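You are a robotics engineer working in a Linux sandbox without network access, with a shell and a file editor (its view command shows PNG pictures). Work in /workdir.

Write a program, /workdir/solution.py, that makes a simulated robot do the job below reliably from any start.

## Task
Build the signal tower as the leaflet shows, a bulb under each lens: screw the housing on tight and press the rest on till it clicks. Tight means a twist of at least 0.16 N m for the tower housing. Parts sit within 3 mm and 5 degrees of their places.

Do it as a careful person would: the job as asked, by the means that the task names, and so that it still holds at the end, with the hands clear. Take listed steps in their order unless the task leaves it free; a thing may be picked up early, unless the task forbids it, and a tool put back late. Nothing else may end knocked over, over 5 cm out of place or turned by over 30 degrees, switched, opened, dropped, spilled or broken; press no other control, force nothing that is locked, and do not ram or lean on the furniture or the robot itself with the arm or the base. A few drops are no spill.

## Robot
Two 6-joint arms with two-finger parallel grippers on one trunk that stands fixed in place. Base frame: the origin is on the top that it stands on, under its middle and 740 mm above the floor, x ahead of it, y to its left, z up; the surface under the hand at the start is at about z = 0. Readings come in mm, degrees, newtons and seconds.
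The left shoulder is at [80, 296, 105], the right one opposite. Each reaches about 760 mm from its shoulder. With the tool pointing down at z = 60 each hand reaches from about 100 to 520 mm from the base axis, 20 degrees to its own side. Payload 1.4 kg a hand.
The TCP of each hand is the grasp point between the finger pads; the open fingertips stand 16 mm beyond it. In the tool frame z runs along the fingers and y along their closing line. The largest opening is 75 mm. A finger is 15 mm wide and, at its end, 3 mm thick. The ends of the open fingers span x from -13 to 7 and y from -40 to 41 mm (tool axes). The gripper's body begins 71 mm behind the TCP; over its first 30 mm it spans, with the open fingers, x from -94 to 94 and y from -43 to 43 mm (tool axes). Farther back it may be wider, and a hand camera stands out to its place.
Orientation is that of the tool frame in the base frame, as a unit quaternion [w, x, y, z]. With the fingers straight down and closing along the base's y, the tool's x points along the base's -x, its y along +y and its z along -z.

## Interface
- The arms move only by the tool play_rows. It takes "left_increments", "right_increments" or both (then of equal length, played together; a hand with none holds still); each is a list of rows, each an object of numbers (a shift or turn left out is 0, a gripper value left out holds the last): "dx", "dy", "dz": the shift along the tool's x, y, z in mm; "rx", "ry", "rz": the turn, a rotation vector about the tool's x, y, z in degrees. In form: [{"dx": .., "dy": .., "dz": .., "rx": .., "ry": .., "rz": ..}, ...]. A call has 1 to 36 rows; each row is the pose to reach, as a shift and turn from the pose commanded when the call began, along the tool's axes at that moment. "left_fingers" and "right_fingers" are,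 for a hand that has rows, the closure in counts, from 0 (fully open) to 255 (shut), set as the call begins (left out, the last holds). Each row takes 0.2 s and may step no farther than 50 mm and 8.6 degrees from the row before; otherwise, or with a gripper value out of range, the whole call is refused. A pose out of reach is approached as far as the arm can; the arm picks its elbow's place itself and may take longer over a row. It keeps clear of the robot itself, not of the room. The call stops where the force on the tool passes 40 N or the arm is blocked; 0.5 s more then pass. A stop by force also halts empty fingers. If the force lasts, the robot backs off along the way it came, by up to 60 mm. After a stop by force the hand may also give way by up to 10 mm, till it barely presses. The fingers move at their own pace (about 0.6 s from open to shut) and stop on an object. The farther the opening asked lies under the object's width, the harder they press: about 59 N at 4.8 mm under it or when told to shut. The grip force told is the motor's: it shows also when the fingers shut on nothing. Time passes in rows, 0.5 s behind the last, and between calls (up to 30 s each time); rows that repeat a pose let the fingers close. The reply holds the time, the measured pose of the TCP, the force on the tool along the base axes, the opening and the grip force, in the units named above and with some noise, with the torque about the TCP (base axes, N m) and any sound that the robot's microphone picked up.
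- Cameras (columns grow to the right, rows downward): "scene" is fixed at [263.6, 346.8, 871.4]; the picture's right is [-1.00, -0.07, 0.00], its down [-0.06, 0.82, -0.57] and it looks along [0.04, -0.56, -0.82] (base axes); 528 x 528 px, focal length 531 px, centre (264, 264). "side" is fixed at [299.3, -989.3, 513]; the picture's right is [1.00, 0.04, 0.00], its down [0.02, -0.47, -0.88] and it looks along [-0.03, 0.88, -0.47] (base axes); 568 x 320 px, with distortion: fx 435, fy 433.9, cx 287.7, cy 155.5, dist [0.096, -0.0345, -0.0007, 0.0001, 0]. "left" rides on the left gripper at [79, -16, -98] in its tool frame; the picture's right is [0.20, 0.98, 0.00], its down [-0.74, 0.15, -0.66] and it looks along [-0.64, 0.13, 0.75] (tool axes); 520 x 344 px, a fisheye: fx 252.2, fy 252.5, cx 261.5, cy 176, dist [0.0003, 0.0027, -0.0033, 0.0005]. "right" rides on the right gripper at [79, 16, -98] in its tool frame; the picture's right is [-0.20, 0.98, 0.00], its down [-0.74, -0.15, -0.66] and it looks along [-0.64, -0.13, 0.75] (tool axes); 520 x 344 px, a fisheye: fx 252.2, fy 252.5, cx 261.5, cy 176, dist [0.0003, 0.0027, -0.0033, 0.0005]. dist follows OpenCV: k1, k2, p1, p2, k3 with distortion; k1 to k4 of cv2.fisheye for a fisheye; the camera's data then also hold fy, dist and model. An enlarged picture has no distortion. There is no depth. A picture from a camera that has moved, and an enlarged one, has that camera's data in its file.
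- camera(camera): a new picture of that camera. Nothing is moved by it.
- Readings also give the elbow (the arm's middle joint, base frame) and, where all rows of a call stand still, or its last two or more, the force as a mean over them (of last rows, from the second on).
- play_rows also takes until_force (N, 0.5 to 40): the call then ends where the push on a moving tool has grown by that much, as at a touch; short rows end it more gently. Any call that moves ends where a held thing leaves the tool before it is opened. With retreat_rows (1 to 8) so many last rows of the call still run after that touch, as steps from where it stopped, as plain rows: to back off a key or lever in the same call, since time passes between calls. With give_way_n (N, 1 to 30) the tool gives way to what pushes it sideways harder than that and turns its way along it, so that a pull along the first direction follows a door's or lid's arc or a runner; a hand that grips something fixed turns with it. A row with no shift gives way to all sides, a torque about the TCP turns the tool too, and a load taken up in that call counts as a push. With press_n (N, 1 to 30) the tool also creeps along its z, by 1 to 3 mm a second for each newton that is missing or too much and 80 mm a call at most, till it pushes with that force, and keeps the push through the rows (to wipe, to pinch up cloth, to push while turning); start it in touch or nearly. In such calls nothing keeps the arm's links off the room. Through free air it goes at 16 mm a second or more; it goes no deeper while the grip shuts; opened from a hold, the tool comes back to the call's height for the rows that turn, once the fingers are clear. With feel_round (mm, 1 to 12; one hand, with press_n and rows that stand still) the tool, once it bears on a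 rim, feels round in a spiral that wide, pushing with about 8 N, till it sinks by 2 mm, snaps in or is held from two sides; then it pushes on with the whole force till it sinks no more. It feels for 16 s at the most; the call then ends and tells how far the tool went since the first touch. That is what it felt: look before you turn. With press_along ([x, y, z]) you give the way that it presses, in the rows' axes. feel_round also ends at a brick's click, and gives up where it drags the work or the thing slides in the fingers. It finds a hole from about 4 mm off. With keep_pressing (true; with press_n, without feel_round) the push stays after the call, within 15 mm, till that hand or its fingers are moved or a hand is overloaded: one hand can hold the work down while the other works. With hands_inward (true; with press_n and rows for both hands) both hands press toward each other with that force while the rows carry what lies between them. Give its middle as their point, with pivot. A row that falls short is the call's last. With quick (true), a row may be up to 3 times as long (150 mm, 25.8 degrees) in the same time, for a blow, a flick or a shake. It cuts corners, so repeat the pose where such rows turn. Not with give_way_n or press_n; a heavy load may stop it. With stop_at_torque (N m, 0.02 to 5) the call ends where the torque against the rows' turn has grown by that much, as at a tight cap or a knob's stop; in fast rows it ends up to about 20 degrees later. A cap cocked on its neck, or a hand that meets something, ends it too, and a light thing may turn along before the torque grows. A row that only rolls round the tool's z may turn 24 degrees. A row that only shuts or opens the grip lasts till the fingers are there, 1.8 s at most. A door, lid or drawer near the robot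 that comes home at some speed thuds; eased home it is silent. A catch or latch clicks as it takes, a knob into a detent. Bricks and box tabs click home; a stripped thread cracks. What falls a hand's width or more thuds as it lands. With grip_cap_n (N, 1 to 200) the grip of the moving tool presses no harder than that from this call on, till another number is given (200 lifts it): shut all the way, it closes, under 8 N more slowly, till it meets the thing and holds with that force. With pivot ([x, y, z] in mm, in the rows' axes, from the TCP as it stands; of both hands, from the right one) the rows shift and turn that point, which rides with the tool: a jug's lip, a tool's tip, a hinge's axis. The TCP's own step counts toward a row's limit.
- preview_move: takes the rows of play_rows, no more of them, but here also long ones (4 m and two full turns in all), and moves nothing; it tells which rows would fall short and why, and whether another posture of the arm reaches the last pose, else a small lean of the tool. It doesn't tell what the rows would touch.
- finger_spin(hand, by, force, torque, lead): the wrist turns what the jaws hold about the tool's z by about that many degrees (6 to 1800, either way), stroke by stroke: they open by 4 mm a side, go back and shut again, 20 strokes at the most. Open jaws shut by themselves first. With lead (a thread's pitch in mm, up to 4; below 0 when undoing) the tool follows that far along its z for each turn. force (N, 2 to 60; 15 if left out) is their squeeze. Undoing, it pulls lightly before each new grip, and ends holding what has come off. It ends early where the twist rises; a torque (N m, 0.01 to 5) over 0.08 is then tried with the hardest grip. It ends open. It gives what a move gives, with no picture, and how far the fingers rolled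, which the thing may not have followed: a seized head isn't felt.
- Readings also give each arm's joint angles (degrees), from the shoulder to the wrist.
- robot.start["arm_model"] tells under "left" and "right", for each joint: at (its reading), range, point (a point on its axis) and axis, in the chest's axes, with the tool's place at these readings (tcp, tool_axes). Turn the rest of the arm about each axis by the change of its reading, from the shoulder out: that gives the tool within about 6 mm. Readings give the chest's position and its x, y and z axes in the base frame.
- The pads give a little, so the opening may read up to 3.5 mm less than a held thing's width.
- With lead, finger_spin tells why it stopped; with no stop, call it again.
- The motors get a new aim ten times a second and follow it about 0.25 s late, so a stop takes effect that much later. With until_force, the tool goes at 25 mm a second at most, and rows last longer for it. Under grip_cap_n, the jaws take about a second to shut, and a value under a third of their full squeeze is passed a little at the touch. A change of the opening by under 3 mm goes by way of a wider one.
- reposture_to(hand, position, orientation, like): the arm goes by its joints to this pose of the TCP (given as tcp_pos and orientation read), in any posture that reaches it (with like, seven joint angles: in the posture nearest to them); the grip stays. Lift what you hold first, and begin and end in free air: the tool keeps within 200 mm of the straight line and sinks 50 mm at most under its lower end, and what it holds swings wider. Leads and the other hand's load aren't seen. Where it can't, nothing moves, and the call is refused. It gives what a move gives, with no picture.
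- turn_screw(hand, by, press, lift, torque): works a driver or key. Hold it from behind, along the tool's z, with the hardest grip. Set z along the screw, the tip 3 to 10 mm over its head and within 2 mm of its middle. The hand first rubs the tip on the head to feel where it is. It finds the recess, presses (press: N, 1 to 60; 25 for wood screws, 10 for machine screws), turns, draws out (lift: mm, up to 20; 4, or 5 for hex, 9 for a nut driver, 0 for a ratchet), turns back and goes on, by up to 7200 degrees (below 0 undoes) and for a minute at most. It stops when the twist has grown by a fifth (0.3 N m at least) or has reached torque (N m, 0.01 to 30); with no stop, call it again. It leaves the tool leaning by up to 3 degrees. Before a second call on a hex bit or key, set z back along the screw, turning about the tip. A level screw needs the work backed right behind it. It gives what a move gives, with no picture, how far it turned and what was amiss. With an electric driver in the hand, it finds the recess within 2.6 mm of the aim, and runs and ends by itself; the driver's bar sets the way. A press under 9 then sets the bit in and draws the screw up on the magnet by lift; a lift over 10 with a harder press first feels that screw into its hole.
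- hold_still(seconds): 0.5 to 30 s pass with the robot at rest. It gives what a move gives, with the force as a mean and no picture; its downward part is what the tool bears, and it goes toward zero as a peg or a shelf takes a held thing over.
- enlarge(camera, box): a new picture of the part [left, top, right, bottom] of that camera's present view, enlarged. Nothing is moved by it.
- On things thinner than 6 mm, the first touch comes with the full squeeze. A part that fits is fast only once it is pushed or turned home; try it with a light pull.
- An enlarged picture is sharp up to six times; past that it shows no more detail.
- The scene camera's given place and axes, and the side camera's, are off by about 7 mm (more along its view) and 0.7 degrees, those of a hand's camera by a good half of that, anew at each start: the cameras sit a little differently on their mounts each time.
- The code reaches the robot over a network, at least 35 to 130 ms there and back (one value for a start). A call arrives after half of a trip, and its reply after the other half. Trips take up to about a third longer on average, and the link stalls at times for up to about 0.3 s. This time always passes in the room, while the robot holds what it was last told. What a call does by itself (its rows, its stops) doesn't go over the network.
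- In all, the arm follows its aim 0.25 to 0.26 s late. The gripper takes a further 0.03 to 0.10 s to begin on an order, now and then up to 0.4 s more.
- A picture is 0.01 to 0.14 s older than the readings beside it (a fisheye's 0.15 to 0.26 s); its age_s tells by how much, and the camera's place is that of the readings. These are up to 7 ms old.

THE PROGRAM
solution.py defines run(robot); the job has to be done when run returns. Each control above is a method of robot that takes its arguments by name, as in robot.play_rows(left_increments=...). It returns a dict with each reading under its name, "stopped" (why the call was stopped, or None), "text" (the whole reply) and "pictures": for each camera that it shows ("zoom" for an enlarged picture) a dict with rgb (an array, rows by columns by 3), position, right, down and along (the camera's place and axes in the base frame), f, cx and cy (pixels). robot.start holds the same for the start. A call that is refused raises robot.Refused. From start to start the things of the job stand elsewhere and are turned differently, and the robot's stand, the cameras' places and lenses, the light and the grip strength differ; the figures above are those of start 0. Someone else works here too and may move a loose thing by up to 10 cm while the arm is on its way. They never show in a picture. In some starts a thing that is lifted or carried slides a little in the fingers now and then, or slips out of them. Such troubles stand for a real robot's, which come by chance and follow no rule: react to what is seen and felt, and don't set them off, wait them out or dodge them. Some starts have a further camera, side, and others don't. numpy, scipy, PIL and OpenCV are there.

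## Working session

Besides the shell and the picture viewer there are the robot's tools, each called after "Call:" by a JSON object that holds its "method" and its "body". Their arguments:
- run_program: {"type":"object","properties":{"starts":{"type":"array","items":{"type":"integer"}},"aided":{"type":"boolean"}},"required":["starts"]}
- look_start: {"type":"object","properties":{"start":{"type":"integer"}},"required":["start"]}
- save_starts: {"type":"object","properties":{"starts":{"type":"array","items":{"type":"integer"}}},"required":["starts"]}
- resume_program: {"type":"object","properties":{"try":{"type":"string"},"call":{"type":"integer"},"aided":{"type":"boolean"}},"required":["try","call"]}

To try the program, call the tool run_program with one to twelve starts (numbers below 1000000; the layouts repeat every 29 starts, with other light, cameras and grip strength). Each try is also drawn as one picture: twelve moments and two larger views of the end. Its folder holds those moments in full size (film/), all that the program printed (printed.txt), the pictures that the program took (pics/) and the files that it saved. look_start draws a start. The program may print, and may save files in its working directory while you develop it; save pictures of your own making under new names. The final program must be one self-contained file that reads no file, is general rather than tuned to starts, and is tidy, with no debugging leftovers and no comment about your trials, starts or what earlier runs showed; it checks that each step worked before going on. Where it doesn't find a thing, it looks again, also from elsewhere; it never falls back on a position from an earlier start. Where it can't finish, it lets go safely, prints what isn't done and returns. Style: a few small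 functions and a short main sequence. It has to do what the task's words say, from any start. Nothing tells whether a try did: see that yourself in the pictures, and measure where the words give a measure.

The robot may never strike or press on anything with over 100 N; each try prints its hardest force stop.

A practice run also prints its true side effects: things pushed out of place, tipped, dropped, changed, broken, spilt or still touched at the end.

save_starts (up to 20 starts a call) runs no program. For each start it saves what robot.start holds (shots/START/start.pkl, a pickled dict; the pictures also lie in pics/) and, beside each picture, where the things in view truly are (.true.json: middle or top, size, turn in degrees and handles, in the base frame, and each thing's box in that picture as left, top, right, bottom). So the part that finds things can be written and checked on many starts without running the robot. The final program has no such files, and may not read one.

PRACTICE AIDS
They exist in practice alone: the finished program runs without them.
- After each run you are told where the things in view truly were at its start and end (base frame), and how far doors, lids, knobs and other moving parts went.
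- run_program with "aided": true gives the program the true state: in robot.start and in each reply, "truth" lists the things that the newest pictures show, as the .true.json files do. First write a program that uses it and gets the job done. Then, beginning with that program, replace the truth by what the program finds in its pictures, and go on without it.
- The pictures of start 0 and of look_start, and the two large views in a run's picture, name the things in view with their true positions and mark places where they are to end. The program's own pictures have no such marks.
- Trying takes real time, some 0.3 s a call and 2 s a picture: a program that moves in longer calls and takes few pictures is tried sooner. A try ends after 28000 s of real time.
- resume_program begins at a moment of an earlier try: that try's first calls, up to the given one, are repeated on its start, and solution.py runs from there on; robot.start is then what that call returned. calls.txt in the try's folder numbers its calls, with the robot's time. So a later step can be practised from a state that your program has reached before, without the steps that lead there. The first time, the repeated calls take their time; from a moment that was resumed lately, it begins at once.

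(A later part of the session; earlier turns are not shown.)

```bash
cd /workdir; cat src/c_parts.py src/d_arm.py
```

```text
# ---------------------------------------------------------------- the parts

# Outline (radius, height) from foot to top, and further rings that show: the hollow foot, a socket, the diodes.
SHAPES = {"lens": ([(24.8, 0), (24.9, 33.3), (21.1, 34), (21.1, 39.4), (19.5, 41)], [(21.6, 0), (9.1, 41)]),
          "housing": ([(25.3, 0), (25, 33.4), (21, 34), (21, 39.4), (19.5, 41)], [(21, 0), (9.1, 41)]),
          "buzzer": ([(24.9, 0), (25, 23.3), (21, 24), (21, 29.4), (19.5, 31)], [(21.6, 0)]),
          "cap": ([(25, 0), (25, 15.3), (23.4, 17.8)], [(21.6, 0)]),
          "bulb": ([(7.35, 0), (7.35, 8.3), (8.4, 8.7), (8.4, 24.4), (6.9, 26)],
                   [(3.85, 26), (8.6, 11.8), (8.5, 15.4), (8.6, 18.4), (8.5, 22)]),
          "base": ([(45.3, 0), (45.2, 7.5), (20.1, 8), (20.1, 18.4), (18.5, 20)], [])}
HUES = {"blue": (-.6, -.15, .8), "green": (-.7, .7, 0), "orange": (.65, .1, -.75), "red": (.82, -.4, -.42)}
MARKS = {**HUES, "bulb": (.4, .4, -.8)}     # a bulb shows by its yellow diodes


class Part:
    """A turned part, placed by the middle of its foot and its axis."""

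    def __init__(self, kind, foot, axis=UP, score=0.):
        self.kind, self.foot, self.axis, self.score = kind, np.array(foot, float), axis, score
        outline, self.rings = SHAPES.get(kind, SHAPES["lens"])
        self.outline = np.array(outline, float)
        self.radius, self.height = self.outline.max(0)

    @property
    def middle(self):
        return self.foot + self.axis * self.height / 2

    @property
    def depth(self):
        """How far it reaches below its middle."""
        return self.height / 2 * abs(self.axis[2]) + self.radius * np.hypot(*self.axis[:2])

    @property
    def fallen(self):
        return self.axis[2] < .85

    def moved(self, shift, R=np.eye(3), pivot=0.):
        return Part(self.kind, R @ (self.foot - pivot) + pivot + shift, R @ self.axis, self.score)

    def pointing(self, axis):
        return Part(self.kind, self.middle - axis * self.height / 2, axis, self.score)

    def settled(self):
        return self.pointing(UP) if self.axis[2] > .99 else self

    def overlaps(self, other):
        return np.hypot(*(self.middle - other.middle)[:2]) < self.radius + other.radius - 8

    def holds(self, points):
        offset = points - self.foot
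        z = offset @ self.axis
        radius = np.interp(z, self.outline[:, 1], self.outline[:, 0], 0, 0)
        return dot(offset, offset) - z * z < radius * (radius - .1) - 1e-6

    def ring_at(self, radius, height, eye, angles):
        """Points of a ring round the axis; the angles count from the side that faces the eye."""
        return self.foot + (radius * heading(angles) + height * UP) @ frame_about(self.axis, eye - self.foot).T

    def edges(self, eye):
        """Points on its rims and on its flanks as seen from the eye, and the edges' directions there."""
        blurred = self.kind == "bulb" and np.linalg.norm(eye - self.foot) > 220
        rings = [*self.outline, *self.rings[:1 if blurred else None]]
        angles = np.linspace(0, 2 * np.pi, 41)[1:]
        points = [self.ring_at(r, z, eye, angles) for r, z in rings]
        tangents = [self.ring_at(1, 0, eye, angles + np.pi / 2) - self.foot] * len(rings)
        away = np.linalg.norm(np.cross(eye - self.foot, self.axis))
        for (r, low), (r_top, high) in zip(self.outline, self.outline[1:]):
            if high - low > 5 and away > r:
                for z in np.arange(low + 1, high - .5, 2):
                    radius = np.interp(z, (low, high), (r, r_top))
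                    points.append(self.ring_at(radius, z, eye, np.arccos(r / away) * np.array([-1, 1])))
                    tangents.append([self.axis] * 2)
        return np.vstack(points), np.vstack(tangents)

    def balls(self):
        r = min(self.radius, self.height / 2)
        middles = self.ring_at(self.radius - r, self.height / 2, np.array([1., 9e3, 1.]), np.arange(6) * np.pi / 3)
        return np.c_[middles, [r * 1.15] * 6]


def visible_edges(view, parts, others=()):
    """The parts' edge points that show in the view, their pixels and the edges' normals there."""
    points, tangents = map(np.vstack, zip(*[part.edges(view.eye) for part in parts]))
    rays = points[:, None] + unit(view.eye - points)[:, None] * np.linspace(.8, 9, 14)[:, None] ** 2
    shown = ~np.any([part.holds(rays).any(1) for part in (*parts, *others)], 0)
    points, tangents = points[shown], tangents[shown]
    pixels = view.project(points)
    return points, pixels, unit(view.project(points + .1 * tangents) - pixels)[:, ::-1] * [-1, 1]


def edge_score(view, pixels, normals, blur=1.):
    """From 0 to 1: how well edges of the picture run through these pixels."""
    across, along = view.contrast(pixels, normals, blur), view.contrast(pixels, normals[..., ::-1] * [1, -1], blur)
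    return np.sum(across ** 2 / (across ** 2 + 4 * along ** 2 + .002) * view.inside(pixels), -1) / max(len(normals), 25)


def slide(view, parts, shifts, others=(), blur=1.):
    """The best of these shifts for the parts, and its score."""
    points, _, normals = visible_edges(view, parts, others)
    scores = edge_score(view, view.project(points[::2] + shifts[:, None]), normals[::2], blur)
    return shifts[scores.argmax()], scores.max()


def nearest_edges(view, pixels, normals, reach):
    """How far along its normal the best edge lies from each pixel, and that edge's contrast."""
    steps = np.linspace(-reach, reach, 31)
    contrast = view.contrast(pixels[:, None] + normals[:, None] * steps[:, None], normals[:, None])
    before, at, after = contrast[:, :-2], contrast[:, 1:-1], contrast[:, 2:]
    peaks = at * (at >= before) * (at > after)
    best = np.arange(len(pixels)), (peaks * np.exp(-3 * (steps[1:-1] / reach) ** 2)).argmax(1)
    rest = np.clip(.5 * (before - after)[best] / np.minimum((before - 2 * at + after)[best], -1e-9), -.5, .5)
    return steps[1 + best[1]] + rest * reach / 15, peaks[best] * view.inside(pixels)


def fit(view, parts, loose=30., lean=8., others=(), reaches=(2.5, 1.8, 1.2, .8, .6, .6)):
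    """Move the parts as one body onto the picture's edges; loose (mm) and lean (degrees) say how freely."""
    stiffness = 1 / np.r_[np.ones(3) * loose, np.radians([lean] * 3)] ** 2
    total = np.zeros(6)
    for reach in reaches:
        pivot = parts[-1].middle
        reach = max(reach * view.scale(pivot), 1.5)
        points, pixels, normals = visible_edges(view, parts, others)
        misses, contrast = nearest_edges(view, pixels, normals, reach)
        slopes = np.stack([dot(view.project(points + .1 * way) - pixels, normals) * 10 for way in np.eye(3)], 1)
        slopes = np.c_[slopes, np.cross(points - pivot, slopes)]
        step, noise = np.zeros(6), reach / 2
        for _ in range(6):
            weights = contrast / (contrast + .05) / (1 + ((misses - slopes @ step) / noise) ** 2) ** 2
            noise = max(reach / 4, .4)
            weighted = slopes.T * weights / (2 * noise) ** 2
            step = np.linalg.solve(weighted @ slopes + np.diag(stiffness), weighted @ misses - stiffness * total)
        total += step
        parts = [part.moved(step[:3], rotation(step[3:]), pivot) for part in parts]
    return parts, edge_score(view, *visible_edges(view, parts, others)[1:])


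def locate(view, parts, span, lean, others=()):
    """The parts as they show within the span of where they should be, and how well they fit there."""
    axes = frame_about(unit(parts[-1].middle - view.eye), UP)
    fits = []
    for depth in np.linspace(-.8, .8, 5) * span:
        shift = slide(view, parts, (grid(span, 1).reshape(-1, 3) + depth * UP) @ axes.T, others)[0]
        fits.append(fit(view, [part.moved(shift) for part in parts], 10, lean, others))
    return max(fits, key=lambda found: found[1] - .003 * np.linalg.norm(found[0][-1].middle - parts[-1].middle))


def tints(view, part):
    """The colours of a part's centre, top and flank, against the table round it."""
    def tint(radius, height, arc=np.pi):
        return np.median(view.colours(view.project(part.ring_at(radius, height, view.eye, np.linspace(-arc, arc, 24)))), 0)
    table = tint(part.radius + 14, 0, 2.2)
    top, flank = part.outline[-1], part.outline[1]
    return (tint(top[0] * .15, top[1]) - table, tint(top[0] * .8, top[1]) - table,
            tint(flank[0], flank[1] * .7, 1.2) - table)


def ring_votes(view, radius, height, places, step):
    """For each place of a grid, how well a level ring of this radius shows above it."""
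    flat = view.colours(view.project(places + height * UP))
    gradient = cv2.Sobel(flat, -1, 1, 0) + 1j * cv2.Sobel(flat, -1, 0, 1)
    field = (gradient ** 2).sum(-1) / ((np.abs(gradient) ** 2).sum(-1) + .1)
    offsets = grid(radius + 3 * step, step)
    offsets = offsets[..., 0] + 1j * offsets[..., 1]
    ring = np.exp(-((np.abs(offsets) - radius) / step) ** 2)
    ring = ring / ring.sum() * np.exp(2j * np.angle(offsets))
    return cv2.filter2D(field.real, -1, ring.real) + cv2.filter2D(field.imag, -1, ring.imag)


def candidates(view, shape, middle, span):
    """This shape at the places on the table where it fits the view."""
    model = Part(shape, (0, 0, 0))
    radius, height = model.outline[1 if shape == "base" else -2]
    step = 1.2 if shape == "bulb" else 2.
    places = grid(span, step) + middle
    votes = ring_votes(view, radius - .5, height + .5, places, step)
    peaks = np.argwhere((votes == cv2.dilate(votes, np.ones((9, 9)))) & (votes > .2))
    peaks = peaks[view.inside(view.project(places[tuple(peaks.T)] + model.middle))]
    for peak in sorted(map(tuple, peaks), key=lambda p: -votes[p])[:25]:
        shift, score = slide(view, [model.moved(places[peak])], grid(4, 1).reshape(-1, 3))
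        if score > .4:
            yield Part(shape, places[peak] + shift, UP, score)


def kind_of(view, part):
    """What a fitted shape is by its colours, or None."""
    centre, top, flank = tints(view, part)
    hue = flank - flank.mean()
    plain = np.linalg.norm(hue) < .2
    marked = np.linalg.norm(centre - top) > .35
    if np.ptp(top) > .35:
        return None
    if part.kind in ("base", "buzzer"):
        return part.kind if plain and not marked and top.mean() < -.1 and flank.mean() < -.3 else None
    if top.mean() < 0:
        return None
    if part.kind == "bulb":
        return "bulb" if centre[0] - centre[2] > .35 and centre[0] > top[0] - .3 else None
    if part.kind == "cap":
        return "cap" if plain and not marked and top.mean() > .1 else None
    if plain:
        return "housing" if marked else None
    return max(HUES, key=lambda name: hue @ HUES[name])


def resting(kind, place, axis):
    """A part with this axis that rests on this place."""
    part = Part(kind, (0, 0, 0), axis, 1.)
    return part.moved(place - part.middle + part.depth * UP)


def any_pose(view, kind, place, others):
    """The part as it best fits the view round this place: upright, upside down or on its side."""
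    step = 1 if kind == "bulb" else 2
    shifts, blur = grid(10, 1).reshape(-1, 3) * step, max(step * view.scale(place) / 2, 1)
    poses = [resting(kind, place, axis) for axis in (UP, -UP, *heading(np.radians(np.arange(0, 360, 15))))]
    slid = sorted(((*slide(view, [pose], shifts, others, blur), pose) for pose in poses), key=lambda found: -found[1])
    fits = [fit(view, [pose.moved(shift)], 5, 8, others, (4, 2.5, 1.8, 1.2, .8, .6)) for shift, _, pose in slid[:8]]
    (part,), _ = max(fits, key=lambda found: found[1])
    (part,), score = max((locate(view, [part.pointing(way * part.axis)], 4, 8, others) for way in (1, -1)), key=lambda f: f[1])
    return Part(kind, part.foot, part.axis, score).settled()


def has_colour(view, part):
    """Whether the part shows the colour of its kind, however it lies."""
    section = part.middle + grid(part.radius, part.radius / 9) @ frame_about(unit(view.eye - part.middle), heading(1.)).T
    around = part.middle * [1, 1, 0] + (part.radius + 20) * heading(np.arange(25) / 4)
    tint = view.colours(view.project(section[part.holds(section)]), .5) - np.median(view.colours(view.project(around)), 0)
    if part.kind in MARKS:
        return np.percentile(tint @ MARKS[part.kind], 87) > .15
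    return np.ptp(np.median(tint, 0)) < .25 and (part.kind != "buzzer" or np.median(tint) < -.3)


def blobs(view, kind, middle, span):
    """Places on the table where something of this kind's size and colour stands out, the clearest first."""
    radius = Part(kind, middle).radius
    places = grid(span + 5 * radius, radius / 6) + middle * [1, 1, 0]
    pixels = view.project(places + radius * UP)
    flat, shown = view.colours(pixels), view.inside(pixels)
    if kind in MARKS and shown.any():
        unlike = (flat - np.median(flat[shown], 0)) @ MARKS[kind]
    else:
        unlike = np.linalg.norm(flat - cv2.medianBlur(np.uint8(flat * 45), 41) / 45, axis=-1)
    unlike = np.clip(unlike, 0, .6)
    unlike = cv2.GaussianBlur(unlike, (0, 0), 4) - cv2.GaussianBlur(unlike, (0, 0), 10)
    peaks = (unlike == cv2.dilate(unlike, np.ones((9, 9)))) & (unlike > (.015 if kind == "bulb" else .06))
    peaks &= shown & (np.linalg.norm((places - middle)[..., :2], axis=-1) < span)
    return list(places[peaks][np.argsort(-unlike[peaks])])


FINGER_RIM = np.array([[6.5, 44.2, -12.8], [6.5, 39.9, 13.7], [6.5, 37.5, 14.2], [-3.5, 37.5, 14.2], [-19.5, 37.5, -1.8]])


def find_tcp(views):
    """Where the TCP lies in a hand camera's own axes, from the rims of the open fingers in its views."""
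    place, axes = MOUNT[views[0].name]
    sides = np.diff(FINGER_RIM, axis=0)
    points = (FINGER_RIM[:-1] + np.linspace(.1, .9, 5)[:, None, None] * sides).reshape(-1, 3)
    points, ahead = [np.vstack([p, p * [1, -1, 1]]) @ axes for p in (points, points + np.tile(sides, (5, 1)) / 50)]
    tcp = -place @ axes
    for span, step in ((13, 1.), (1.5, .25)):
        trials = tcp + (grid(span, step) + grid(span, step)[0, :, :1, None, None] * UP).reshape(-1, 3)
        scores = 0
        for view in views:
            def project(local):
                return view.project(view.eye + local @ view.axes.T)
            normals = unit(project(tcp + ahead) - project(tcp + points))[:, ::-1] * [-1, 1]
            scores += edge_score(view, project(trials[:, None] + points), normals)
        tcp = trials[scores.argmax()]
    return tcp

# ---------------------------------------------------------------- moving an arm

FULL_OPENING = 75.
FINGER = np.array([[1, 2, 12, 4], [-1, 4, 1, 7], [-16, 3, -2, 4], [-3, 8, -18, 9], [-30, 4, -18, 8], [-5, 17, -42, 14],
                   [-40, 14, -44, 15], [-80, 14, -52, 15]])     # balls: x, y beyond the pad, z, radius
BODY = np.array([[-20, 20, -80, 28], [-20, -20, -80, 28], [-70, 20, -80, 28], [-70, -20, -80, 28], [-44, 0, -120, 36],
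                 [40, 0, -112, 16], [-44, 0, -166, 42]])
STAND = [(-8, 0, 50, 55), (-10, 0, 40, 110), (-35, 0, 35, 260), (-90, 0, 50, 800)]      # posts: x, y, radius, height
FEET = [(x, side * 300 + y, radius, height) for side in (-1, 1) for x, y, radius, height in
        ((85, 0, 44, 146), (45, 42, 48, 90), (45, -42, 48, 90), (0, 42, 48, 90), (0, -42, 48, 90))]


class Arm:
    """One arm, moved in true poses: its calibration stands between them and its readings."""

    def __init__(self, cell, hand):
        self.cell, self.hand = cell, hand
        self.held = None        # the part in the fingers, placed in the tool's frame
        self.shunned = []       # postures in which it met with trouble
        cramped = angle_between(self.pose()[1][:, 2], -UP) > 10
        self.rest = self.q() if cramped else self.posture(self.q()[0], 200, 150, 0.)

    @property
    def other(self):
        return next(arm for arm in self.cell.arms if arm is not self)

    @property
    def error(self):
        return self.cell.errors[self.hand]

    def reading(self, name):
        return self.cell.reply[f"{self.hand}_{name}"]

    def read_pose(self):
        return np.array(self.reading("tcp_pos")), Rotation.from_quat(np.roll(self.reading("orientation"), -1)).as_matrix()

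    def q(self):
        tcp, R = self.read_pose()
        q = joints(tcp - SHOULDER[self.hand], R)
        return q + joint_error(self.error, q)

    def pose(self, q=None):
        return true_pose(self.hand, self.error, self.q() if q is None else q)

    def solve(self, tcp, R):
        origin, axes = arm_frame(self.hand, self.error)
        return joints((tcp - origin) @ axes, axes.T @ R, np.radians(12))

    def leeway(self, q):
        """Degrees to the nearest joint limit."""
        both = np.stack([q, q - joint_error(self.error, q)])
        return np.degrees(np.minimum(both - LIMITS[0], LIMITS[1] - both).min(axis=(0, -1)))

    def load(self):
        return self.held.moved(*self.pose())

    def hold(self, part):
        tcp, R = self.pose()
        self.held = part.moved(-R.T @ tcp, R.T)

    def grips(self, part):
        return abs(self.reading("opening") - 2 * part.radius + 1) < 4

    def balls(self, q, opening, loaded=False, as_read=False):
        """Fingers, hand and links as balls: their middles and radii, truly or as the robot reads them."""
        (shoulder, elbow, wrist, centre, tcp), R = chain(q - as_read * joint_error(self.error, q))
        finger = FINGER + [0, opening / 2, 0, 0]
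        local = [finger, finger * [1, -1, 1, 1], [[*(MOUNT[self.hand][0] + [6, 0, -7]), 20]], BODY]
        if loaded:
            local.insert(0, self.held.balls())
        local = np.vstack(local)
        motor = centre + 55 * unit(np.cross(centre - wrist, np.cross(UP, shoulder)))
        links = [motor, wrist, elbow] + [a + t * (b - a) for a, b in ((wrist, elbow), (elbow, shoulder))
                                         for t in (.16, .32, .48, .64, .8)]
        middles = np.concatenate([tcp[..., None, :] + local[:, :3] @ np.swapaxes(R, -1, -2), np.stack(links, -2)], -2)
        origin, axes = arm_frame(self.hand, self.error * (not as_read))
        return origin + middles @ axes.T, np.r_[local[:, 3], 38, 44, 52, [36] * 10]

    def clearance(self, q, opening, posts, planning=False):
        """The least distance to anything else in each posture; a plan takes the other arm to be at rest."""
        middles, radii = self.balls(q, opening, self.held and not planning)
        gap = np.minimum(gaps_to([*posts, *STAND], middles).min(-1), middles[..., 2] + np.where(radii < 10, 15, 0))
        if self.cell.leaflet is not None:
            normals, offsets = leaflet_faces(self.cell.leaflet)
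            gap = np.minimum(gap, (middles @ normals.T - offsets).max(-1) - 8)
            gap = np.minimum(gap, self.cell.wall[1] - middles @ self.cell.wall[0])
        other = self.other
        others, sizes = other.balls(other.rest if planning else other.q(), FULL_OPENING)
        others, sizes = others[sizes > 14], sizes[sizes > 14]
        squares = dot(middles, middles)[..., None] - 2 * middles @ others.T + dot(others, others)
        gap = np.minimum(gap, (np.sqrt(np.abs(squares)) - sizes).min(-1) - 15)
        read = self.balls(q, opening, self.held and not planning, as_read=True)[0]
        hand, upper_arm = read[..., :-13, :], read[..., None, -5:, :]
        own = np.minimum(gaps_to(FEET, hand).min(-1), np.linalg.norm(hand[..., None, :] - upper_arm, axis=-1).min(-1) - 30)
        own = np.interp(own - radii[:-13], (-99, 2, 19, 999), (-99, 2, 4, 984))     # the robot wants 15 mm more from itself
        return np.minimum((gap - radii).min(-1), own.min(-1))

    def posture(self, pan, radius, height, tilt, turn=0.):
        """Joints for a TCP given about the arm's first axis (angles in radians)."""
        pan, radius, height = np.broadcast_arrays(pan, radius, height)
        tcp = radius[..., None] * heading(pan) + (height - SHOULDER[self.hand][2])[..., None] * UP
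        return joints(tcp, tool_axes(pan + turn, tilt))

    def route(self, goal):
        """Postures that lead to the goal well clear of everything."""
        start, opening, posts = self.q(), self.reading("opening"), self.cell.posts()
        nodes = [start, goal]
        for q in (start, goal):
            tcp, R = self.pose(q)
            nodes += [self.solve(tcp + rise * UP, R) for rise in (35, 80)]
            nodes += [self.posture(q[0], *rest) for rest in ((190, 120, .2), (190, 240, .5), (300, 150, .4),
                                                             (330, 290, .6), (470, 170, .6), (400, 400, 1.1))]
        nodes = np.array([q for i, q in enumerate(nodes) if i < 2 or self.leeway(q) > 0])
        costs = np.zeros((len(nodes), len(nodes)))
        least = min(5, self.clearance(nodes[:2], opening, posts).min() - 2)
        for i, j in zip(*np.triu_indices(len(nodes), 1)):
            length = np.linalg.norm((nodes[i] - nodes[j]) * [400, 400, 300, 200, 150, 80])
            gaps = self.clearance(np.linspace(nodes[i], nodes[j], int(length / 20) + 3), opening, posts)
            if gaps.min() > least:
                costs[i, j] = 20 + length * (1 + np.mean(np.maximum(45 - gaps, 0) ** 2) / 30)
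        before = shortest_path(costs, directed=False, indices=1, return_predecessors=True)[1]
        if before[0] < 0:
            raise NoWay(f"the {self.hand} arm has no clear way")
        path = [0]
        while path[-1] != 1:
            path.append(before[path[-1]])
        return nodes[path]

    def rows(self, postures):
        """The rows that lead through these true postures."""
        here, axes = self.read_pose()
        points, R = chain(postures - joint_error(self.error, postures))
        shifts = (points[-1] + SHOULDER[self.hand] - here) @ axes
        turns = Rotation.from_matrix(axes.T @ R).as_rotvec(degrees=True)
        return [dict(zip(("dx", "dy", "dz", "rx", "ry", "rz"), row)) for row in np.c_[shifts, turns].tolist()]

    def play(self, rows, opening=None, **options):
        options[f"{self.hand}_increments"] = rows
        if opening is not None:
            options[f"{self.hand}_fingers"] = int(round(255 * (1 - opening / FULL_OPENING)))
        return self.cell.act("play_rows", **options)

    def follow(self, postures, step=35, **options):
        """Pass through the postures in rows of at most this step, easing in and out; a stop is trouble."""
        fine = np.vstack([np.linspace(a, b, 200) for a, b in zip(postures, postures[1:])])
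        tcp, R = self.pose(fine)
        turns = Rotation.from_matrix(R[1:] @ np.swapaxes(R[:-1], 1, 2)).magnitude()
        turns = np.degrees(np.maximum(turns, np.abs(np.diff(fine, axis=0)).max(1)))
        creep = np.abs(np.diff(1000 / (np.degrees(fine[:, 2]) + 15)))       # a nearly straight elbow follows only slowly
        way = np.r_[0, np.cumsum(np.max([np.linalg.norm(np.diff(tcp, axis=0), axis=1) / step, turns / 6.5, creep], 0) + 1e-9)]
        marks = np.cumsum(np.convolve(np.ones(int(way[-1]) + 1), np.ones(1 if way[-1] < .5 else 3)))
        marks = np.stack([np.interp(marks / marks[-1] * way[-1], way, column) for column in fine.T], 1)
        settling = 8 if fine[-1, 2] < np.radians(40) else 2     # a stretched arm swings on
        for piece in np.array_split(marks, len(marks) // (36 - settling) + 1):
            stopped = self.play(self.rows(np.vstack([piece, *[piece[-1]] * settling])), **options)
            if stopped:
                raise Trouble(f"the {self.hand} arm was stopped: {stopped}")
        if np.linalg.norm(self.pose()[0] - tcp[-1]) > 18:
            raise Trouble(f"the {self.hand} arm fell short")

    def travel(self, goal, **options):
        if np.abs(goal - self.q()).max() > .02 or options:
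            self.follow(self.route(goal), **options)

    def shift(self, tcp, R, step=20, **options):
        """Go straight to a pose nearby."""
        here, axes = self.pose()
        turn = Rotation.from_matrix(R @ axes.T).as_rotvec()
        share = np.linspace(0, 1, 6)[:, None]
        self.follow(self.solve(here + share * (tcp - here), rotation(share * turn) @ axes), step, **options)

    def move(self, tcp, R, within=2., step=20):
        """Shift, and take up what the joints' friction leaves over."""
        for _ in range(3):
            here, axes = self.pose()
            if np.linalg.norm(tcp - here) > within or np.linalg.norm(R - axes) > .03:
                self.shift(tcp, R, step)
        if np.linalg.norm(tcp - self.pose()[0]) > within + 5:
            raise Trouble(f"the {self.hand} hand does not get to its place")

    def rise(self, height):
        tcp, R = self.pose()
        self.shift(tcp + height * UP, R)

    def press(self, force, rows=8, **options):
        """Creep straight down till the tool pushes with this force."""
        return self.play([{}] * rows, press_n=force, press_along=(-UP @ self.pose()[1]).tolist(), **options)
```

```bash
cd /workdir; cat src/e_cell.py src/f_task.py src/g_plan.py
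```

```text
# ---------------------------------------------------------------- the work place

class Cell:
    """What is known of the work place: parts, leaflet, and the calibration of arms and cameras."""

    def __init__(self, robot):
        self.robot, self.reply = robot, robot.start
        self.whole = {name: View(name, picture) for name, picture in robot.start["pictures"].items()}
        self.spreads = {name: ARM_SPREAD if name in MOUNT else FIXED_SPREAD for name in self.whole}
        self.errors = {name: 0 * spread for name, spread in self.spreads.items()}
        self.arms = [Arm(self, hand) for hand in SHOULDER]
        self.tcp_seen = {}
        self.sightings = {name: [] for name in self.whole}
        self.loose, self.tower = [], []
        self.leaflet = self.wall = self.cluttered = None
        self.rack, self.heard = [], ""
        self.screwed = 0.                       # degrees that the housing has been turned
        self.focus = np.array([350., 0, 0])     # where a search begins

    def call(self, control, **options):
        """Use a control, and note what is heard."""
        try:
            reply = getattr(self.robot, control)(**options)
        except self.robot.Refused as refusal:
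            raise Trouble(f"{control} was refused: {refusal}") from refusal
        self.heard += "".join(line for line in reply["text"].splitlines() if line.startswith("heard"))
        return reply

    def act(self, control, **options):
        """Make a move, and tell why it stopped."""
        self.reply = self.call(control, **options)
        if "pop" in self.heard:
            self.heard = ""
            if self.tower and self.tower[-1].kind == "bulb":        # it may be out of its socket, and is looked for anew
                self.focus = self.tower.pop().foot * [1, 1, 0]
            raise Trouble("a catch came open")
        return self.reply["stopped"]

    def posts(self, without=None, tower=None):
        """What stands on the table, as upright posts: x, y, radius, height."""
        posts = [(*part.middle[:2], part.radius + part.height / 5 * part.fallen, part.middle[2] + part.depth)
                 for part in self.loose if part is not without]
        for part in self.tower if tower is None else tower:
            posts += [(*part.foot[:2], r, part.foot[2] + z) for r, z in part.outline[1::2]]
        return posts + [(x, y, 12, 10) for x, y, _ in self.rack]

    def neighbours(self, part):
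        """The other loose parts near enough to hide some of this one."""
        return [p for p in self.loose if 25 * (p.kind == part.kind) <= np.hypot(*(p.foot - part.foot)[:2]) < 150]

    def map_ground(self, views):
        """Tell the bare grey table from the blue rack and from what lies beyond the table's edge."""
        places = (grid(660, 15) + [380, 0, 5]).reshape(-1, 3)
        count, hue = 1e-6, 0
        for view in views:
            pixels = view.correct(self.errors[view.name]).project(places)
            colours = view.colours(pixels)
            seen = view.inside(pixels) & (colours.max(1) > np.log(65))
            count, hue = count + seen, hue + seen[:, None] * (colours - colours.mean(1, keepdims=True))
        hue = hue / count[:, None]
        hue -= np.median(hue[count > 2], 0)
        self.cluttered = places[(count < 1) | (np.linalg.norm(hue, axis=1) > .15)]
        blue = places[hue @ HUES["blue"] > .45]
        self.rack = [place for place in blue if all(np.linalg.norm(place - p.foot) > 38 for p in self.loose)]

    def missing(self):
        return Counter(["base", *ORDER]) - Counter(part.kind for part in self.loose + self.tower)

    def trusted(self):
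        """The loose parts, but for kinds of which the map holds more than there can be."""
        surplus = Counter(part.kind for part in self.loose + self.tower) - Counter(["base", *ORDER])
        return [part for part in self.loose if part.kind not in surplus]

    def enter(self, part):
        self.loose = [other for other in self.loose if not other.overlaps(part)] + [part]

    def place_leaflet(self, views):
        score, pose = find_leaflet([view.correct(self.errors[view.name]) for view in views])
        print("leaflet", score, pose)  # DEV
        if score > 4.5:
            self.leaflet, self.wall = pose, find_wall(views, pose)
            print("wall", self.wall)  # DEV

    def look(self, name, point=None, span=None):
        """A new picture, enlarged to the span (mm) round the point if one is given."""
        if point is None:
            self.whole[name] = View(name, self.call("camera", camera=name)["pictures"][name])
            return self.whole[name].correct(self.errors[name])
        whole = self.aimed(name)
        half = np.clip(span * whole.scale(point), whole.size[0] / 12, whole.size.min() / 2)
        middle = np.clip(whole.project(point), half, whole.size - half)
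        reply = self.call("enlarge", camera=name, box=[*map(float, middle - half), *map(float, middle + half)])
        return View(name, reply["pictures"]["zoom"]).correct(self.errors[name])

    def aimed(self, name):
        """The camera's whole view as it stands now; its picture may be old."""
        view = copy(self.whole[name])
        for arm in self.arms:
            if arm.hand == name:
                tcp, R = arm.read_pose()
                view.told = tcp + R @ MOUNT[name][0], R @ MOUNT[name][1]
        return view.correct(self.errors[name])

    def hidden(self, point, eye):
        """Whether the robot, the leaflet or the tower stands between the eye and the point."""
        ray = np.linspace(point, eye, 80)
        if any(part.holds(ray).any() for part in self.tower[1:]):
            return True
        if self.leaflet is not None:
            normals, offsets = leaflet_faces(self.leaflet)
            if np.any((ray @ normals.T - offsets).max(-1) < -5):
                return True
        for arm in self.arms:
            middles, radii = arm.balls(arm.q(), FULL_OPENING)
            inside = np.linalg.norm(ray[:, None] - middles, axis=-1) < radii * .7
            if np.any(inside & ~inside[-1]):
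                return True
        return min(np.hypot(*(point[:2] - at[:2])) for at in (STAND[0], *SHOULDER.values())) < 55

    def detect(self, view, middle=(350, 0, 0), span=850):
        """The upright parts that the view shows on the table, within the span of the middle."""
        places = (grid(span, span / 40) + middle).reshape(-1, 3)
        places = places[view.inside(view.project(places + 15 * UP)) & (np.abs(places[:, 0] - 380) < 500)]
        places = places[view.focal[0] > .4 * np.linalg.norm(places - view.eye, axis=1)]
        if not len(places):
            return []
        area = (places.min(0) + places.max(0)) / 2, np.ptp(places, axis=0).max() / 2 + 50
        found = []
        fitting = [part for shape in SHAPES if shape != "housing" for part in candidates(view, shape, *area)]
        for part in sorted(fitting, key=lambda part: -part.score):
            part.kind = kind_of(view, part)
            if part.kind and not any(map(part.overlaps, found)) and not self.hidden(part.foot + part.height * UP, view.eye):
                found.append(part)
        return found

    def suspects(self, view, kind, places):
        """What may be a part of this kind at these places, however it lies, and is not in the map; the likeliest first."""
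        places = [place for place in places if gaps_to(self.posts(), place + 10 * UP).min() > -2 or place[2] > 0]
        found = [any_pose(view, kind, place, self.tower) for place in places if not self.hidden(place + 25 * UP, view.eye)]
        found = [part for part in found if part.score > .52 and has_colour(view, part)]
        return sorted((part for part in found if not any(map(part.overlaps, self.trusted()))), key=lambda part: -part.score)

    def note(self, view, seen, spot, height=0.):
        """Keep a sighting of a fitted part that stands at this height over the spot."""
        distance, scale = np.linalg.norm(seen.middle - view.eye), view.scale(seen.middle)
        blur = (.3 + .5 / scale) / (2 * seen.radius)
        spread = np.r_[[np.hypot(.6 / scale, .4 + distance / 500)] * 2, np.hypot(blur * distance, .8)]
        weights = frame_about(unit(seen.middle - view.eye) @ view.axes, np.array([1., 0, 0])) / spread
        self.sightings[view.name].append((*view.told, (seen.middle - view.eye) @ view.axes, weights, seen.axis @ view.axes,
                                          1 / (.015 + 2 * blur), height + seen.height / 2, spot))

    def calibrate(self):
        """Find the errors of arms and cameras, and the parts' places, that best explain all sightings."""
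        spots = list({id(s[-1]): s[-1] for sightings in self.sightings.values() for s in sightings}.values())
        tables = {name: [*map(np.array, list(zip(*sightings))[:-1]), [spots.index(s[-1]) for s in sightings]]
                  for name, sightings in self.sightings.items() if sightings}
        cuts = np.cumsum([len(spread) for spread in self.spreads.values()])

        def unpack(x):
            *pieces, places = np.split(x, cuts)
            errors = {name: piece * spread for piece, (name, spread) in zip(pieces, self.spreads.items())}
            return errors, np.c_[places.reshape(-1, 2), np.zeros(len(spots))]

        def misses(x):
            errors, places = unpack(x)
            out = [x[:cuts[-1]]]
            for hand, tcp in self.tcp_seen.items():
                expected = (-MOUNT[hand][0] @ MOUNT[hand][1] - errors[hand][:3]) @ rotation(errors[hand][3:6])
                out.append((expected - tcp) / [.3, .3, .8])
            for name, (place, axes, local, weights, axis, firmness, height, index) in tables.items():
                eye, axes = true_camera(name, errors[name], place, axes)
                offsets = (places[index] + height[:, None] * UP - eye)[:, None] @ axes - local[:, None]
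                miss = np.c_[(offsets @ weights)[:, 0], np.cross(axes[:, 2], axis) * firmness[:, None]]
                out.append((miss / (1 + dot(miss, miss)[:, None] / 25) ** .35).ravel())
            return np.concatenate(out)

        first = [self.errors[name] / spread for name, spread in self.spreads.items()] + [spot.foot[:2] for spot in spots]
        self.errors, places = unpack(least_squares(misses, np.concatenate(first), ftol=1e-4, max_nfev=25).x)
        for spot, place in zip(spots, places):
            spot.foot = place
        for part in self.tower[1:]:
            part.foot[:2] = self.tower[0].foot[:2]

    def revise(self, view, seen):
        """Calibrate, and give the parts seen in the view their places by the new calibration."""
        eye, axes = view.eye, view.axes
        self.calibrate()
        view.correct(self.errors[view.name])
        return [part.moved(view.eye - eye, view.axes @ axes.T, eye) for part in seen]

    def learn(self, view, found):
        """Enter the found parts in the map, and calibrate by those that it already holds."""
        new = []
        practised = len({id(s[-1]) for s in self.sightings[view.name]}) > 2
        for part in found:
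            seen = fit(view, [part], lean=3)[0][0]
            if not self.match(view, seen, part, 28 if practised else 0 if part.kind == "bulb" else 90):
                new.append(seen)
        for seen in self.revise(view, new):
            ray = seen.middle - view.eye
            part = Part(seen.kind, (view.eye + ray * (seen.height / 2 - view.eye[2]) / ray[2]) * [1, 1, 0], UP, seen.score)
            if not self.match(view, seen, part, 22) and part.score > .68 and not any(map(part.overlaps, self.tower)):
                rivals = self.trusted() if part.kind in self.missing() else self.loose
                if all(p.score < part.score for p in rivals if p.overlaps(part)):
                    self.enter(part)
                    self.note(view, seen, part)
        for part in sorted(self.loose, key=lambda part: part.score):        # calibration may show two to be one
            self.enter(part)

    def match(self, view, seen, part, gate):
        """Count the sighting for the nearest known part of its kind, if that lies within the gate."""
        known = [(np.linalg.norm(p.foot - part.foot), p) for p in self.loose + self.tower[:1] if p.kind == part.kind]
        distance, spot = min(known, key=lambda k: k[0], default=(np.inf, None))
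        if distance < gate:
            spot.score = max(spot.score, part.score)
            self.note(view, seen, spot)
        return distance < gate

    def first_sight(self, view):
        """Before it is calibrated a wrist may sag by some degrees: take the sag that shows the parts best."""
        def trial(sag):
            return self.detect(view.correct(self.errors[view.name] + np.radians(sag) * np.eye(len(ARM_SPREAD))[9]))
        sag, found = max(((sag, trial(sag)) for sag in (0, -3, 3, -6, 6)), key=lambda t: sum(p.score ** 4 for p in t[1]))
        view.correct(self.errors[view.name] + np.radians(sag) * np.eye(len(ARM_SPREAD))[9])
        return found

    def study(self, view, *area):
        unpractised = view.name in MOUNT and len(self.sightings[view.name]) < 2
        self.learn(view, self.first_sight(view) if unpractised else self.detect(view, *area))

# ---------------------------------------------------------------- looking round

def lookouts(arm, pans, radius=200, height=150, tilt=0.):
    """The hand camera's views from those postures of a sweep round the arm's first axis that are free."""
    for pan in pans:
        q = arm.posture(pan, radius, height, tilt)
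        if arm.leeway(q) > 0 and arm.clearance(q, FULL_OPENING, arm.cell.posts()) > 15:
            with suppress(NoWay):
                arm.travel(q, opening=FULL_OPENING)
                yield arm.cell.look(arm.hand)


def comb(cell, name):
    """A camera's view in enlarged pieces."""
    whole = cell.aimed(name)
    places = (grid(800, 50) + [350, 0, 10]).reshape(-1, 3)
    reach = np.min([np.linalg.norm(places - shoulder, axis=1) for shoulder in SHOULDER.values()], 0)
    places = places[whole.inside(whole.project(places)) & (places[:, 0] > -10) & (reach < 820)]
    places = places[np.linalg.norm(places - whole.eye, axis=1) < 4 * whole.focal[0]]
    places = np.array([place for place in places if not cell.hidden(place, whole.eye)])
    while len(places) > 3:
        neighbours = (np.linalg.norm(places[:, None] - places, axis=-1) < 150).sum(1)
        best = np.argmax(neighbours * np.exp(-np.linalg.norm(places - cell.focus, axis=1) / 200))
        view = cell.look(name, places[best], 170)
        yield view
        covered = np.all(np.abs(view.project(places) / view.size - .5) < .43, 1)
        places = places[~covered & (np.arange(len(places)) != best)]


def outlooks(cell):
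    """Ever more views of the table, from near and far, with each hand and with the fixed cameras."""
    arms = sorted(cell.arms, key=lambda arm: np.linalg.norm(SHOULDER[arm.hand] - cell.focus))
    for closely, lookout in ((False, ()), (True, ()), (True, (400, 200, .45))):
        for arm in arms:
            x, y, _ = cell.focus - SHOULDER[arm.hand]
            pans = np.arctan2(y, x) + np.radians([0, 40, -40, 80, -80][:5 if closely else 3 if arm is arms[0] else 1])
            arm.other.travel(arm.other.rest)
            for view in lookouts(arm, pans[np.abs(pans) < 1.9], *lookout):
                yield view
                yield from islice(comb(cell, arm.hand), None if closely else 1)
        for name in [name for name in cell.whole if name not in MOUNT and not closely]:
            yield from comb(cell, name)


def choose_rest(arm):
    """Let the arm rest as far outward as the room allows."""
    for pan in np.radians([50, 25]) * np.sign(SHOULDER[arm.hand][1]):
        q = arm.posture(pan, 200, 150, 0.)
        if arm.cell.leaflet is not None and arm.clearance(np.linspace(arm.rest, q, 8), FULL_OPENING, []).min() > 20:
            arm.rest = q
            return


def survey(cell):
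    """Draw the arms back, calibrate them, and map the leaflet and the parts."""
    firsts = dict(cell.whole)
    for arm in cell.arms:
        arm.travel(arm.rest)
    views = [cell.look(name) for name in sorted(cell.whole, key=lambda name: name in MOUNT)]
    cell.tcp_seen = {hand: find_tcp([firsts[hand], cell.whole[hand]]) for hand in MOUNT}
    for view in views:
        cell.study(view)
    cell.place_leaflet(views)
    for arm in cell.arms:
        for view in lookouts(arm, np.radians([-40, -80]) * np.sign(SHOULDER[arm.hand][1])):
            views.append(view)
            cell.study(view)
        arm.travel(arm.rest)
    cell.place_leaflet(views + [firsts[hand] for hand in MOUNT])
    for arm in cell.arms:
        choose_rest(arm)
    cell.focus = np.mean([cell.focus, *(part.foot for part in cell.loose)], 0)
    more = outlooks(cell)
    while cell.missing() and (view := next(more, None)):
        cell.study(view)
    if "base" in cell.missing():
        raise Trouble("the base was not found")
    cell.tower = [max((part for part in cell.loose if part.kind == "base"), key=lambda part: part.score)]
    cell.loose = [part for part in cell.loose if part.kind != "base"]
    cell.map_ground(views)

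# ---------------------------------------------------------------- choosing grips

TIP = np.array([0., 0., 12.])       # the point between the fingertips that a part's axis runs through
GRIP_HEIGHT = {"cap": 7.5, "buzzer": 13}
SOCKET_DEPTH = 6.6
TOWER_TILTS = np.radians([0, 8, 15, 22, 28, 35])
TILTS = np.r_[np.radians([-30, -20, -10]), TOWER_TILTS, np.radians([42, 50])]
FAR_TILTS = np.radians([50, 52, 54, 56, 58, 60])
AZIMUTHS = np.radians(np.arange(0, 360, 10))


def gape(part):
    return min(2 * part.radius + 22, FULL_OPENING)


def grip_point(part):
    return part.foot + GRIP_HEIGHT.get(part.kind, 18) * part.axis + 2 * part.fallen * UP


def seat(tower, kind):
    """A part of this kind in its place on top of the tower."""
    top = [part for part in tower if part.kind != "bulb"][-1]
    return Part(kind, top.foot + top.axis * (top.height - SOCKET_DEPTH if kind == "bulb" else top.outline[2, 1] + .2), top.axis)


def headroom(part):
    """How far the hand rises to get its fingertips well over the part."""
    return part.middle[2] + part.depth - grip_point(part)[2] + 22


def steadiest(axis):
    """For a part held with this axis: the tool's tilt that puts it down steadily and most upright, and how well."""
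    tilts = np.linspace(TILTS[0], TILTS[-1], 81)
    leans = angle_between((tool_axes(0, tilts) @ axis[..., None, :, None])[..., 0], UP)
    faults = leans + 3 * np.abs((leans + 45) % 90 - 45)
    return tilts[faults.argmin(-1)], faults.min(-1)


def banked(arm, R, angle):
    """The tool's axes rolled so that the hand's camera swings up, away from the table."""
    return R @ rotation(np.radians(angle) * np.sign(MOUNT[arm.hand][0][1]) * UP)


def pinched(part, R):
    """The part's axis in the tool's frame once the fingers have shut on it."""
    return unit(part.axis @ R * [1, 0, 1])


def approaches(arm, part, tilt, posts, bank=0):
    """For each azimuth: the merit of coming down on the part from there, and the tool's axes."""
    along = np.arctan2(part.axis[1], part.axis[0]) + np.array([0, np.pi])
    R = banked(arm, tool_axes(AZIMUTHS if abs(part.axis[2]) > .7 else along, tilt), bank)
    q = arm.solve(grip_point(part) - R @ TIP + np.linspace(0, headroom(part), 3)[:, None, None] * UP, R)
    leeway = arm.leeway(q).min(0)
    merits, free = np.full(len(R), -np.inf), leeway > 0
    if free.any():
        gaps = arm.clearance(q[:, free], gape(part), posts, planning=True).min(0)
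        sight_lines = np.linspace(grip_point(part) + R[free] @ (MOUNT[arm.hand][0] - TIP) + 15 * UP, part.middle, 10)
        costs = 40 / np.maximum(gaps, .01) + 15 / leeway[free] + 2 * q[0, free, 5] ** 2 + 8 * (tilt - .38) ** 2
        costs += 6 * np.any(gaps_to(posts, sight_lines) < 4, (0, 2)) + steadiest(pinched(part, R[free]))[1] / 2
        costs += np.maximum(30 - np.degrees(q[:, free, 2]).min(0), 0)       # a stretched arm strays from its readings
        costs += sum(20 * np.exp(-10 * dot(q[1, free] - bad, q[1, free] - bad)) for bad in arm.shunned)
        merits[free] = np.where(gaps > 2.5, -costs, -np.inf)
    return merits, R


def grips(cell, part, posts, tilts=TILTS, bank=0):
    """The ways to take a part, the best first: merit, arm and the tool's axes."""
    ways = []
    for arm in cell.arms:
        for merits, R in (approaches(arm, part, tilt, posts, bank) for tilt in tilts):
            ways.append((merits.max(), arm, R[merits.argmax()]))
    return sorted((way for way in ways if way[0] > -np.inf), key=lambda way: -way[0])


def any_grips(cell, part):
    """The ways to take a part at all; a banked hand may lean more, and so gets farther out."""
    posts = cell.posts(part)
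    return grips(cell, part, posts) or grips(cell, part, posts, FAR_TILTS, 20) or grips(cell, part, posts, FAR_TILTS, 35)


def delivery(arm, axis, target, posts):
    """The best way to bring a part held with this axis to the target: its merit and the tool's axes."""
    tilt, fault = steadiest(axis)
    lying = fault > 85
    target = target.moved(lying * (target.radius + 2 - grip_point(target)[2]) * UP)
    merits, R = approaches(arm, target, tilt, posts)
    if lying:       # leave room for the grip that turns it on
        merits += approaches(arm, target, TILTS[0 if tool_axes(0, tilt)[0] @ axis > 0 else -1], posts)[0] / 3
    return merits.max(), R[merits.argmax()]


def best_grip(ways, part, target, posts):
    """Of these ways to take a part, the best to bring it to the target with, or None."""
    ways = [(merit + delivery(arm, pinched(part, R), target, posts)[0], arm, R) for merit, arm, R in ways]
    return max((way for way in ways if way[0] > -np.inf), key=lambda way: way[0], default=None)


def grip_for_tower(cell, part, tower, without=None):
    """The best way to put a part straight on this tower, or None."""
    ways = [] if part.fallen else grips(cell, part, cell.posts(without or part, tower), TOWER_TILTS)
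    return best_grip(ways, part, seat(tower, part.kind), cell.posts(without or part, []))


def free_spots(cell, part):
    """Places of bare table with room round them, the nearest and roomiest first."""
    spots = (grid(480, 30) + [330, 0, 0]).reshape(-1, 3)
    spots = spots[cKDTree(cell.cluttered).query(spots)[0] > part.radius + 20]
    spots = spots[np.linalg.norm(spots - cell.tower[0].foot, axis=1) > 135]
    posts = np.array([*cell.posts(part), *STAND, *FEET])
    room = (np.linalg.norm(spots[:, None, :2] - posts[:, :2], axis=-1) - posts[:, 2]).min(1) - part.radius
    order = np.argsort(np.linalg.norm(spots - part.foot, axis=1) - 4 * np.minimum(room, 60))
    return spots[order[room[order] > 22]]


def landing(cell, part, ways, tower):
    """Arm and tool's axes out of these ways, and a spot on the table from which the part can go on this tower."""
    plans = []
    for spot in free_spots(cell, part) if ways else []:
        target = Part(part.kind, spot)
        way = best_grip(ways[:8], part, target, cell.posts(part))
        onward = way and grip_for_tower(cell, target, tower, part)
        if onward:
            plans.append((way[0] + onward[0] - len(plans) / 4, *way[1:], target))
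        if len(plans) == (16 if part.fallen else 8):
            break
    if not plans:
        raise NoWay(f"the {part.kind} at {part.foot[:2].round()} cannot be brought within reach of the tower")
    return max(plans, key=lambda plan: plan[0])[1:]


def widest_stroke(cell):
    """The arm and the tool's axes for the widest free clockwise turn of the housing, up to half a turn."""
    strokes = []
    for arm in cell.arms:
        for tilt in TOWER_TILTS:
            merits, R = (np.concatenate([a, a])[::-1] for a in approaches(arm, cell.tower[1], tilt, cell.posts(tower=[])))
            for count in range(4, 20):
                worst = np.lib.stride_tricks.sliding_window_view(merits, count).min(1)
                strokes.append((worst.max() + 1.5 * count - 20 * tilt, arm, R[worst.argmax():][:count]))
    merit, arm, R = max(strokes, key=lambda stroke: stroke[0])
    if merit == -np.inf:
        raise NoWay("there is no room to turn the housing")
    return arm, R


def in_turn(cell, kind):
    """The loose parts of a kind: a fallen one first, then those near the tower, before it grows in their way."""
    parts = sorted((part for part in cell.loose if part.kind == kind), key=lambda part: -part.score)
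    wanted = ORDER[len(cell.tower) - 1:].count(kind)
    return sorted(parts[:wanted], key=lambda part: (not part.fallen, np.linalg.norm(part.foot - cell.tower[0].foot)))
```

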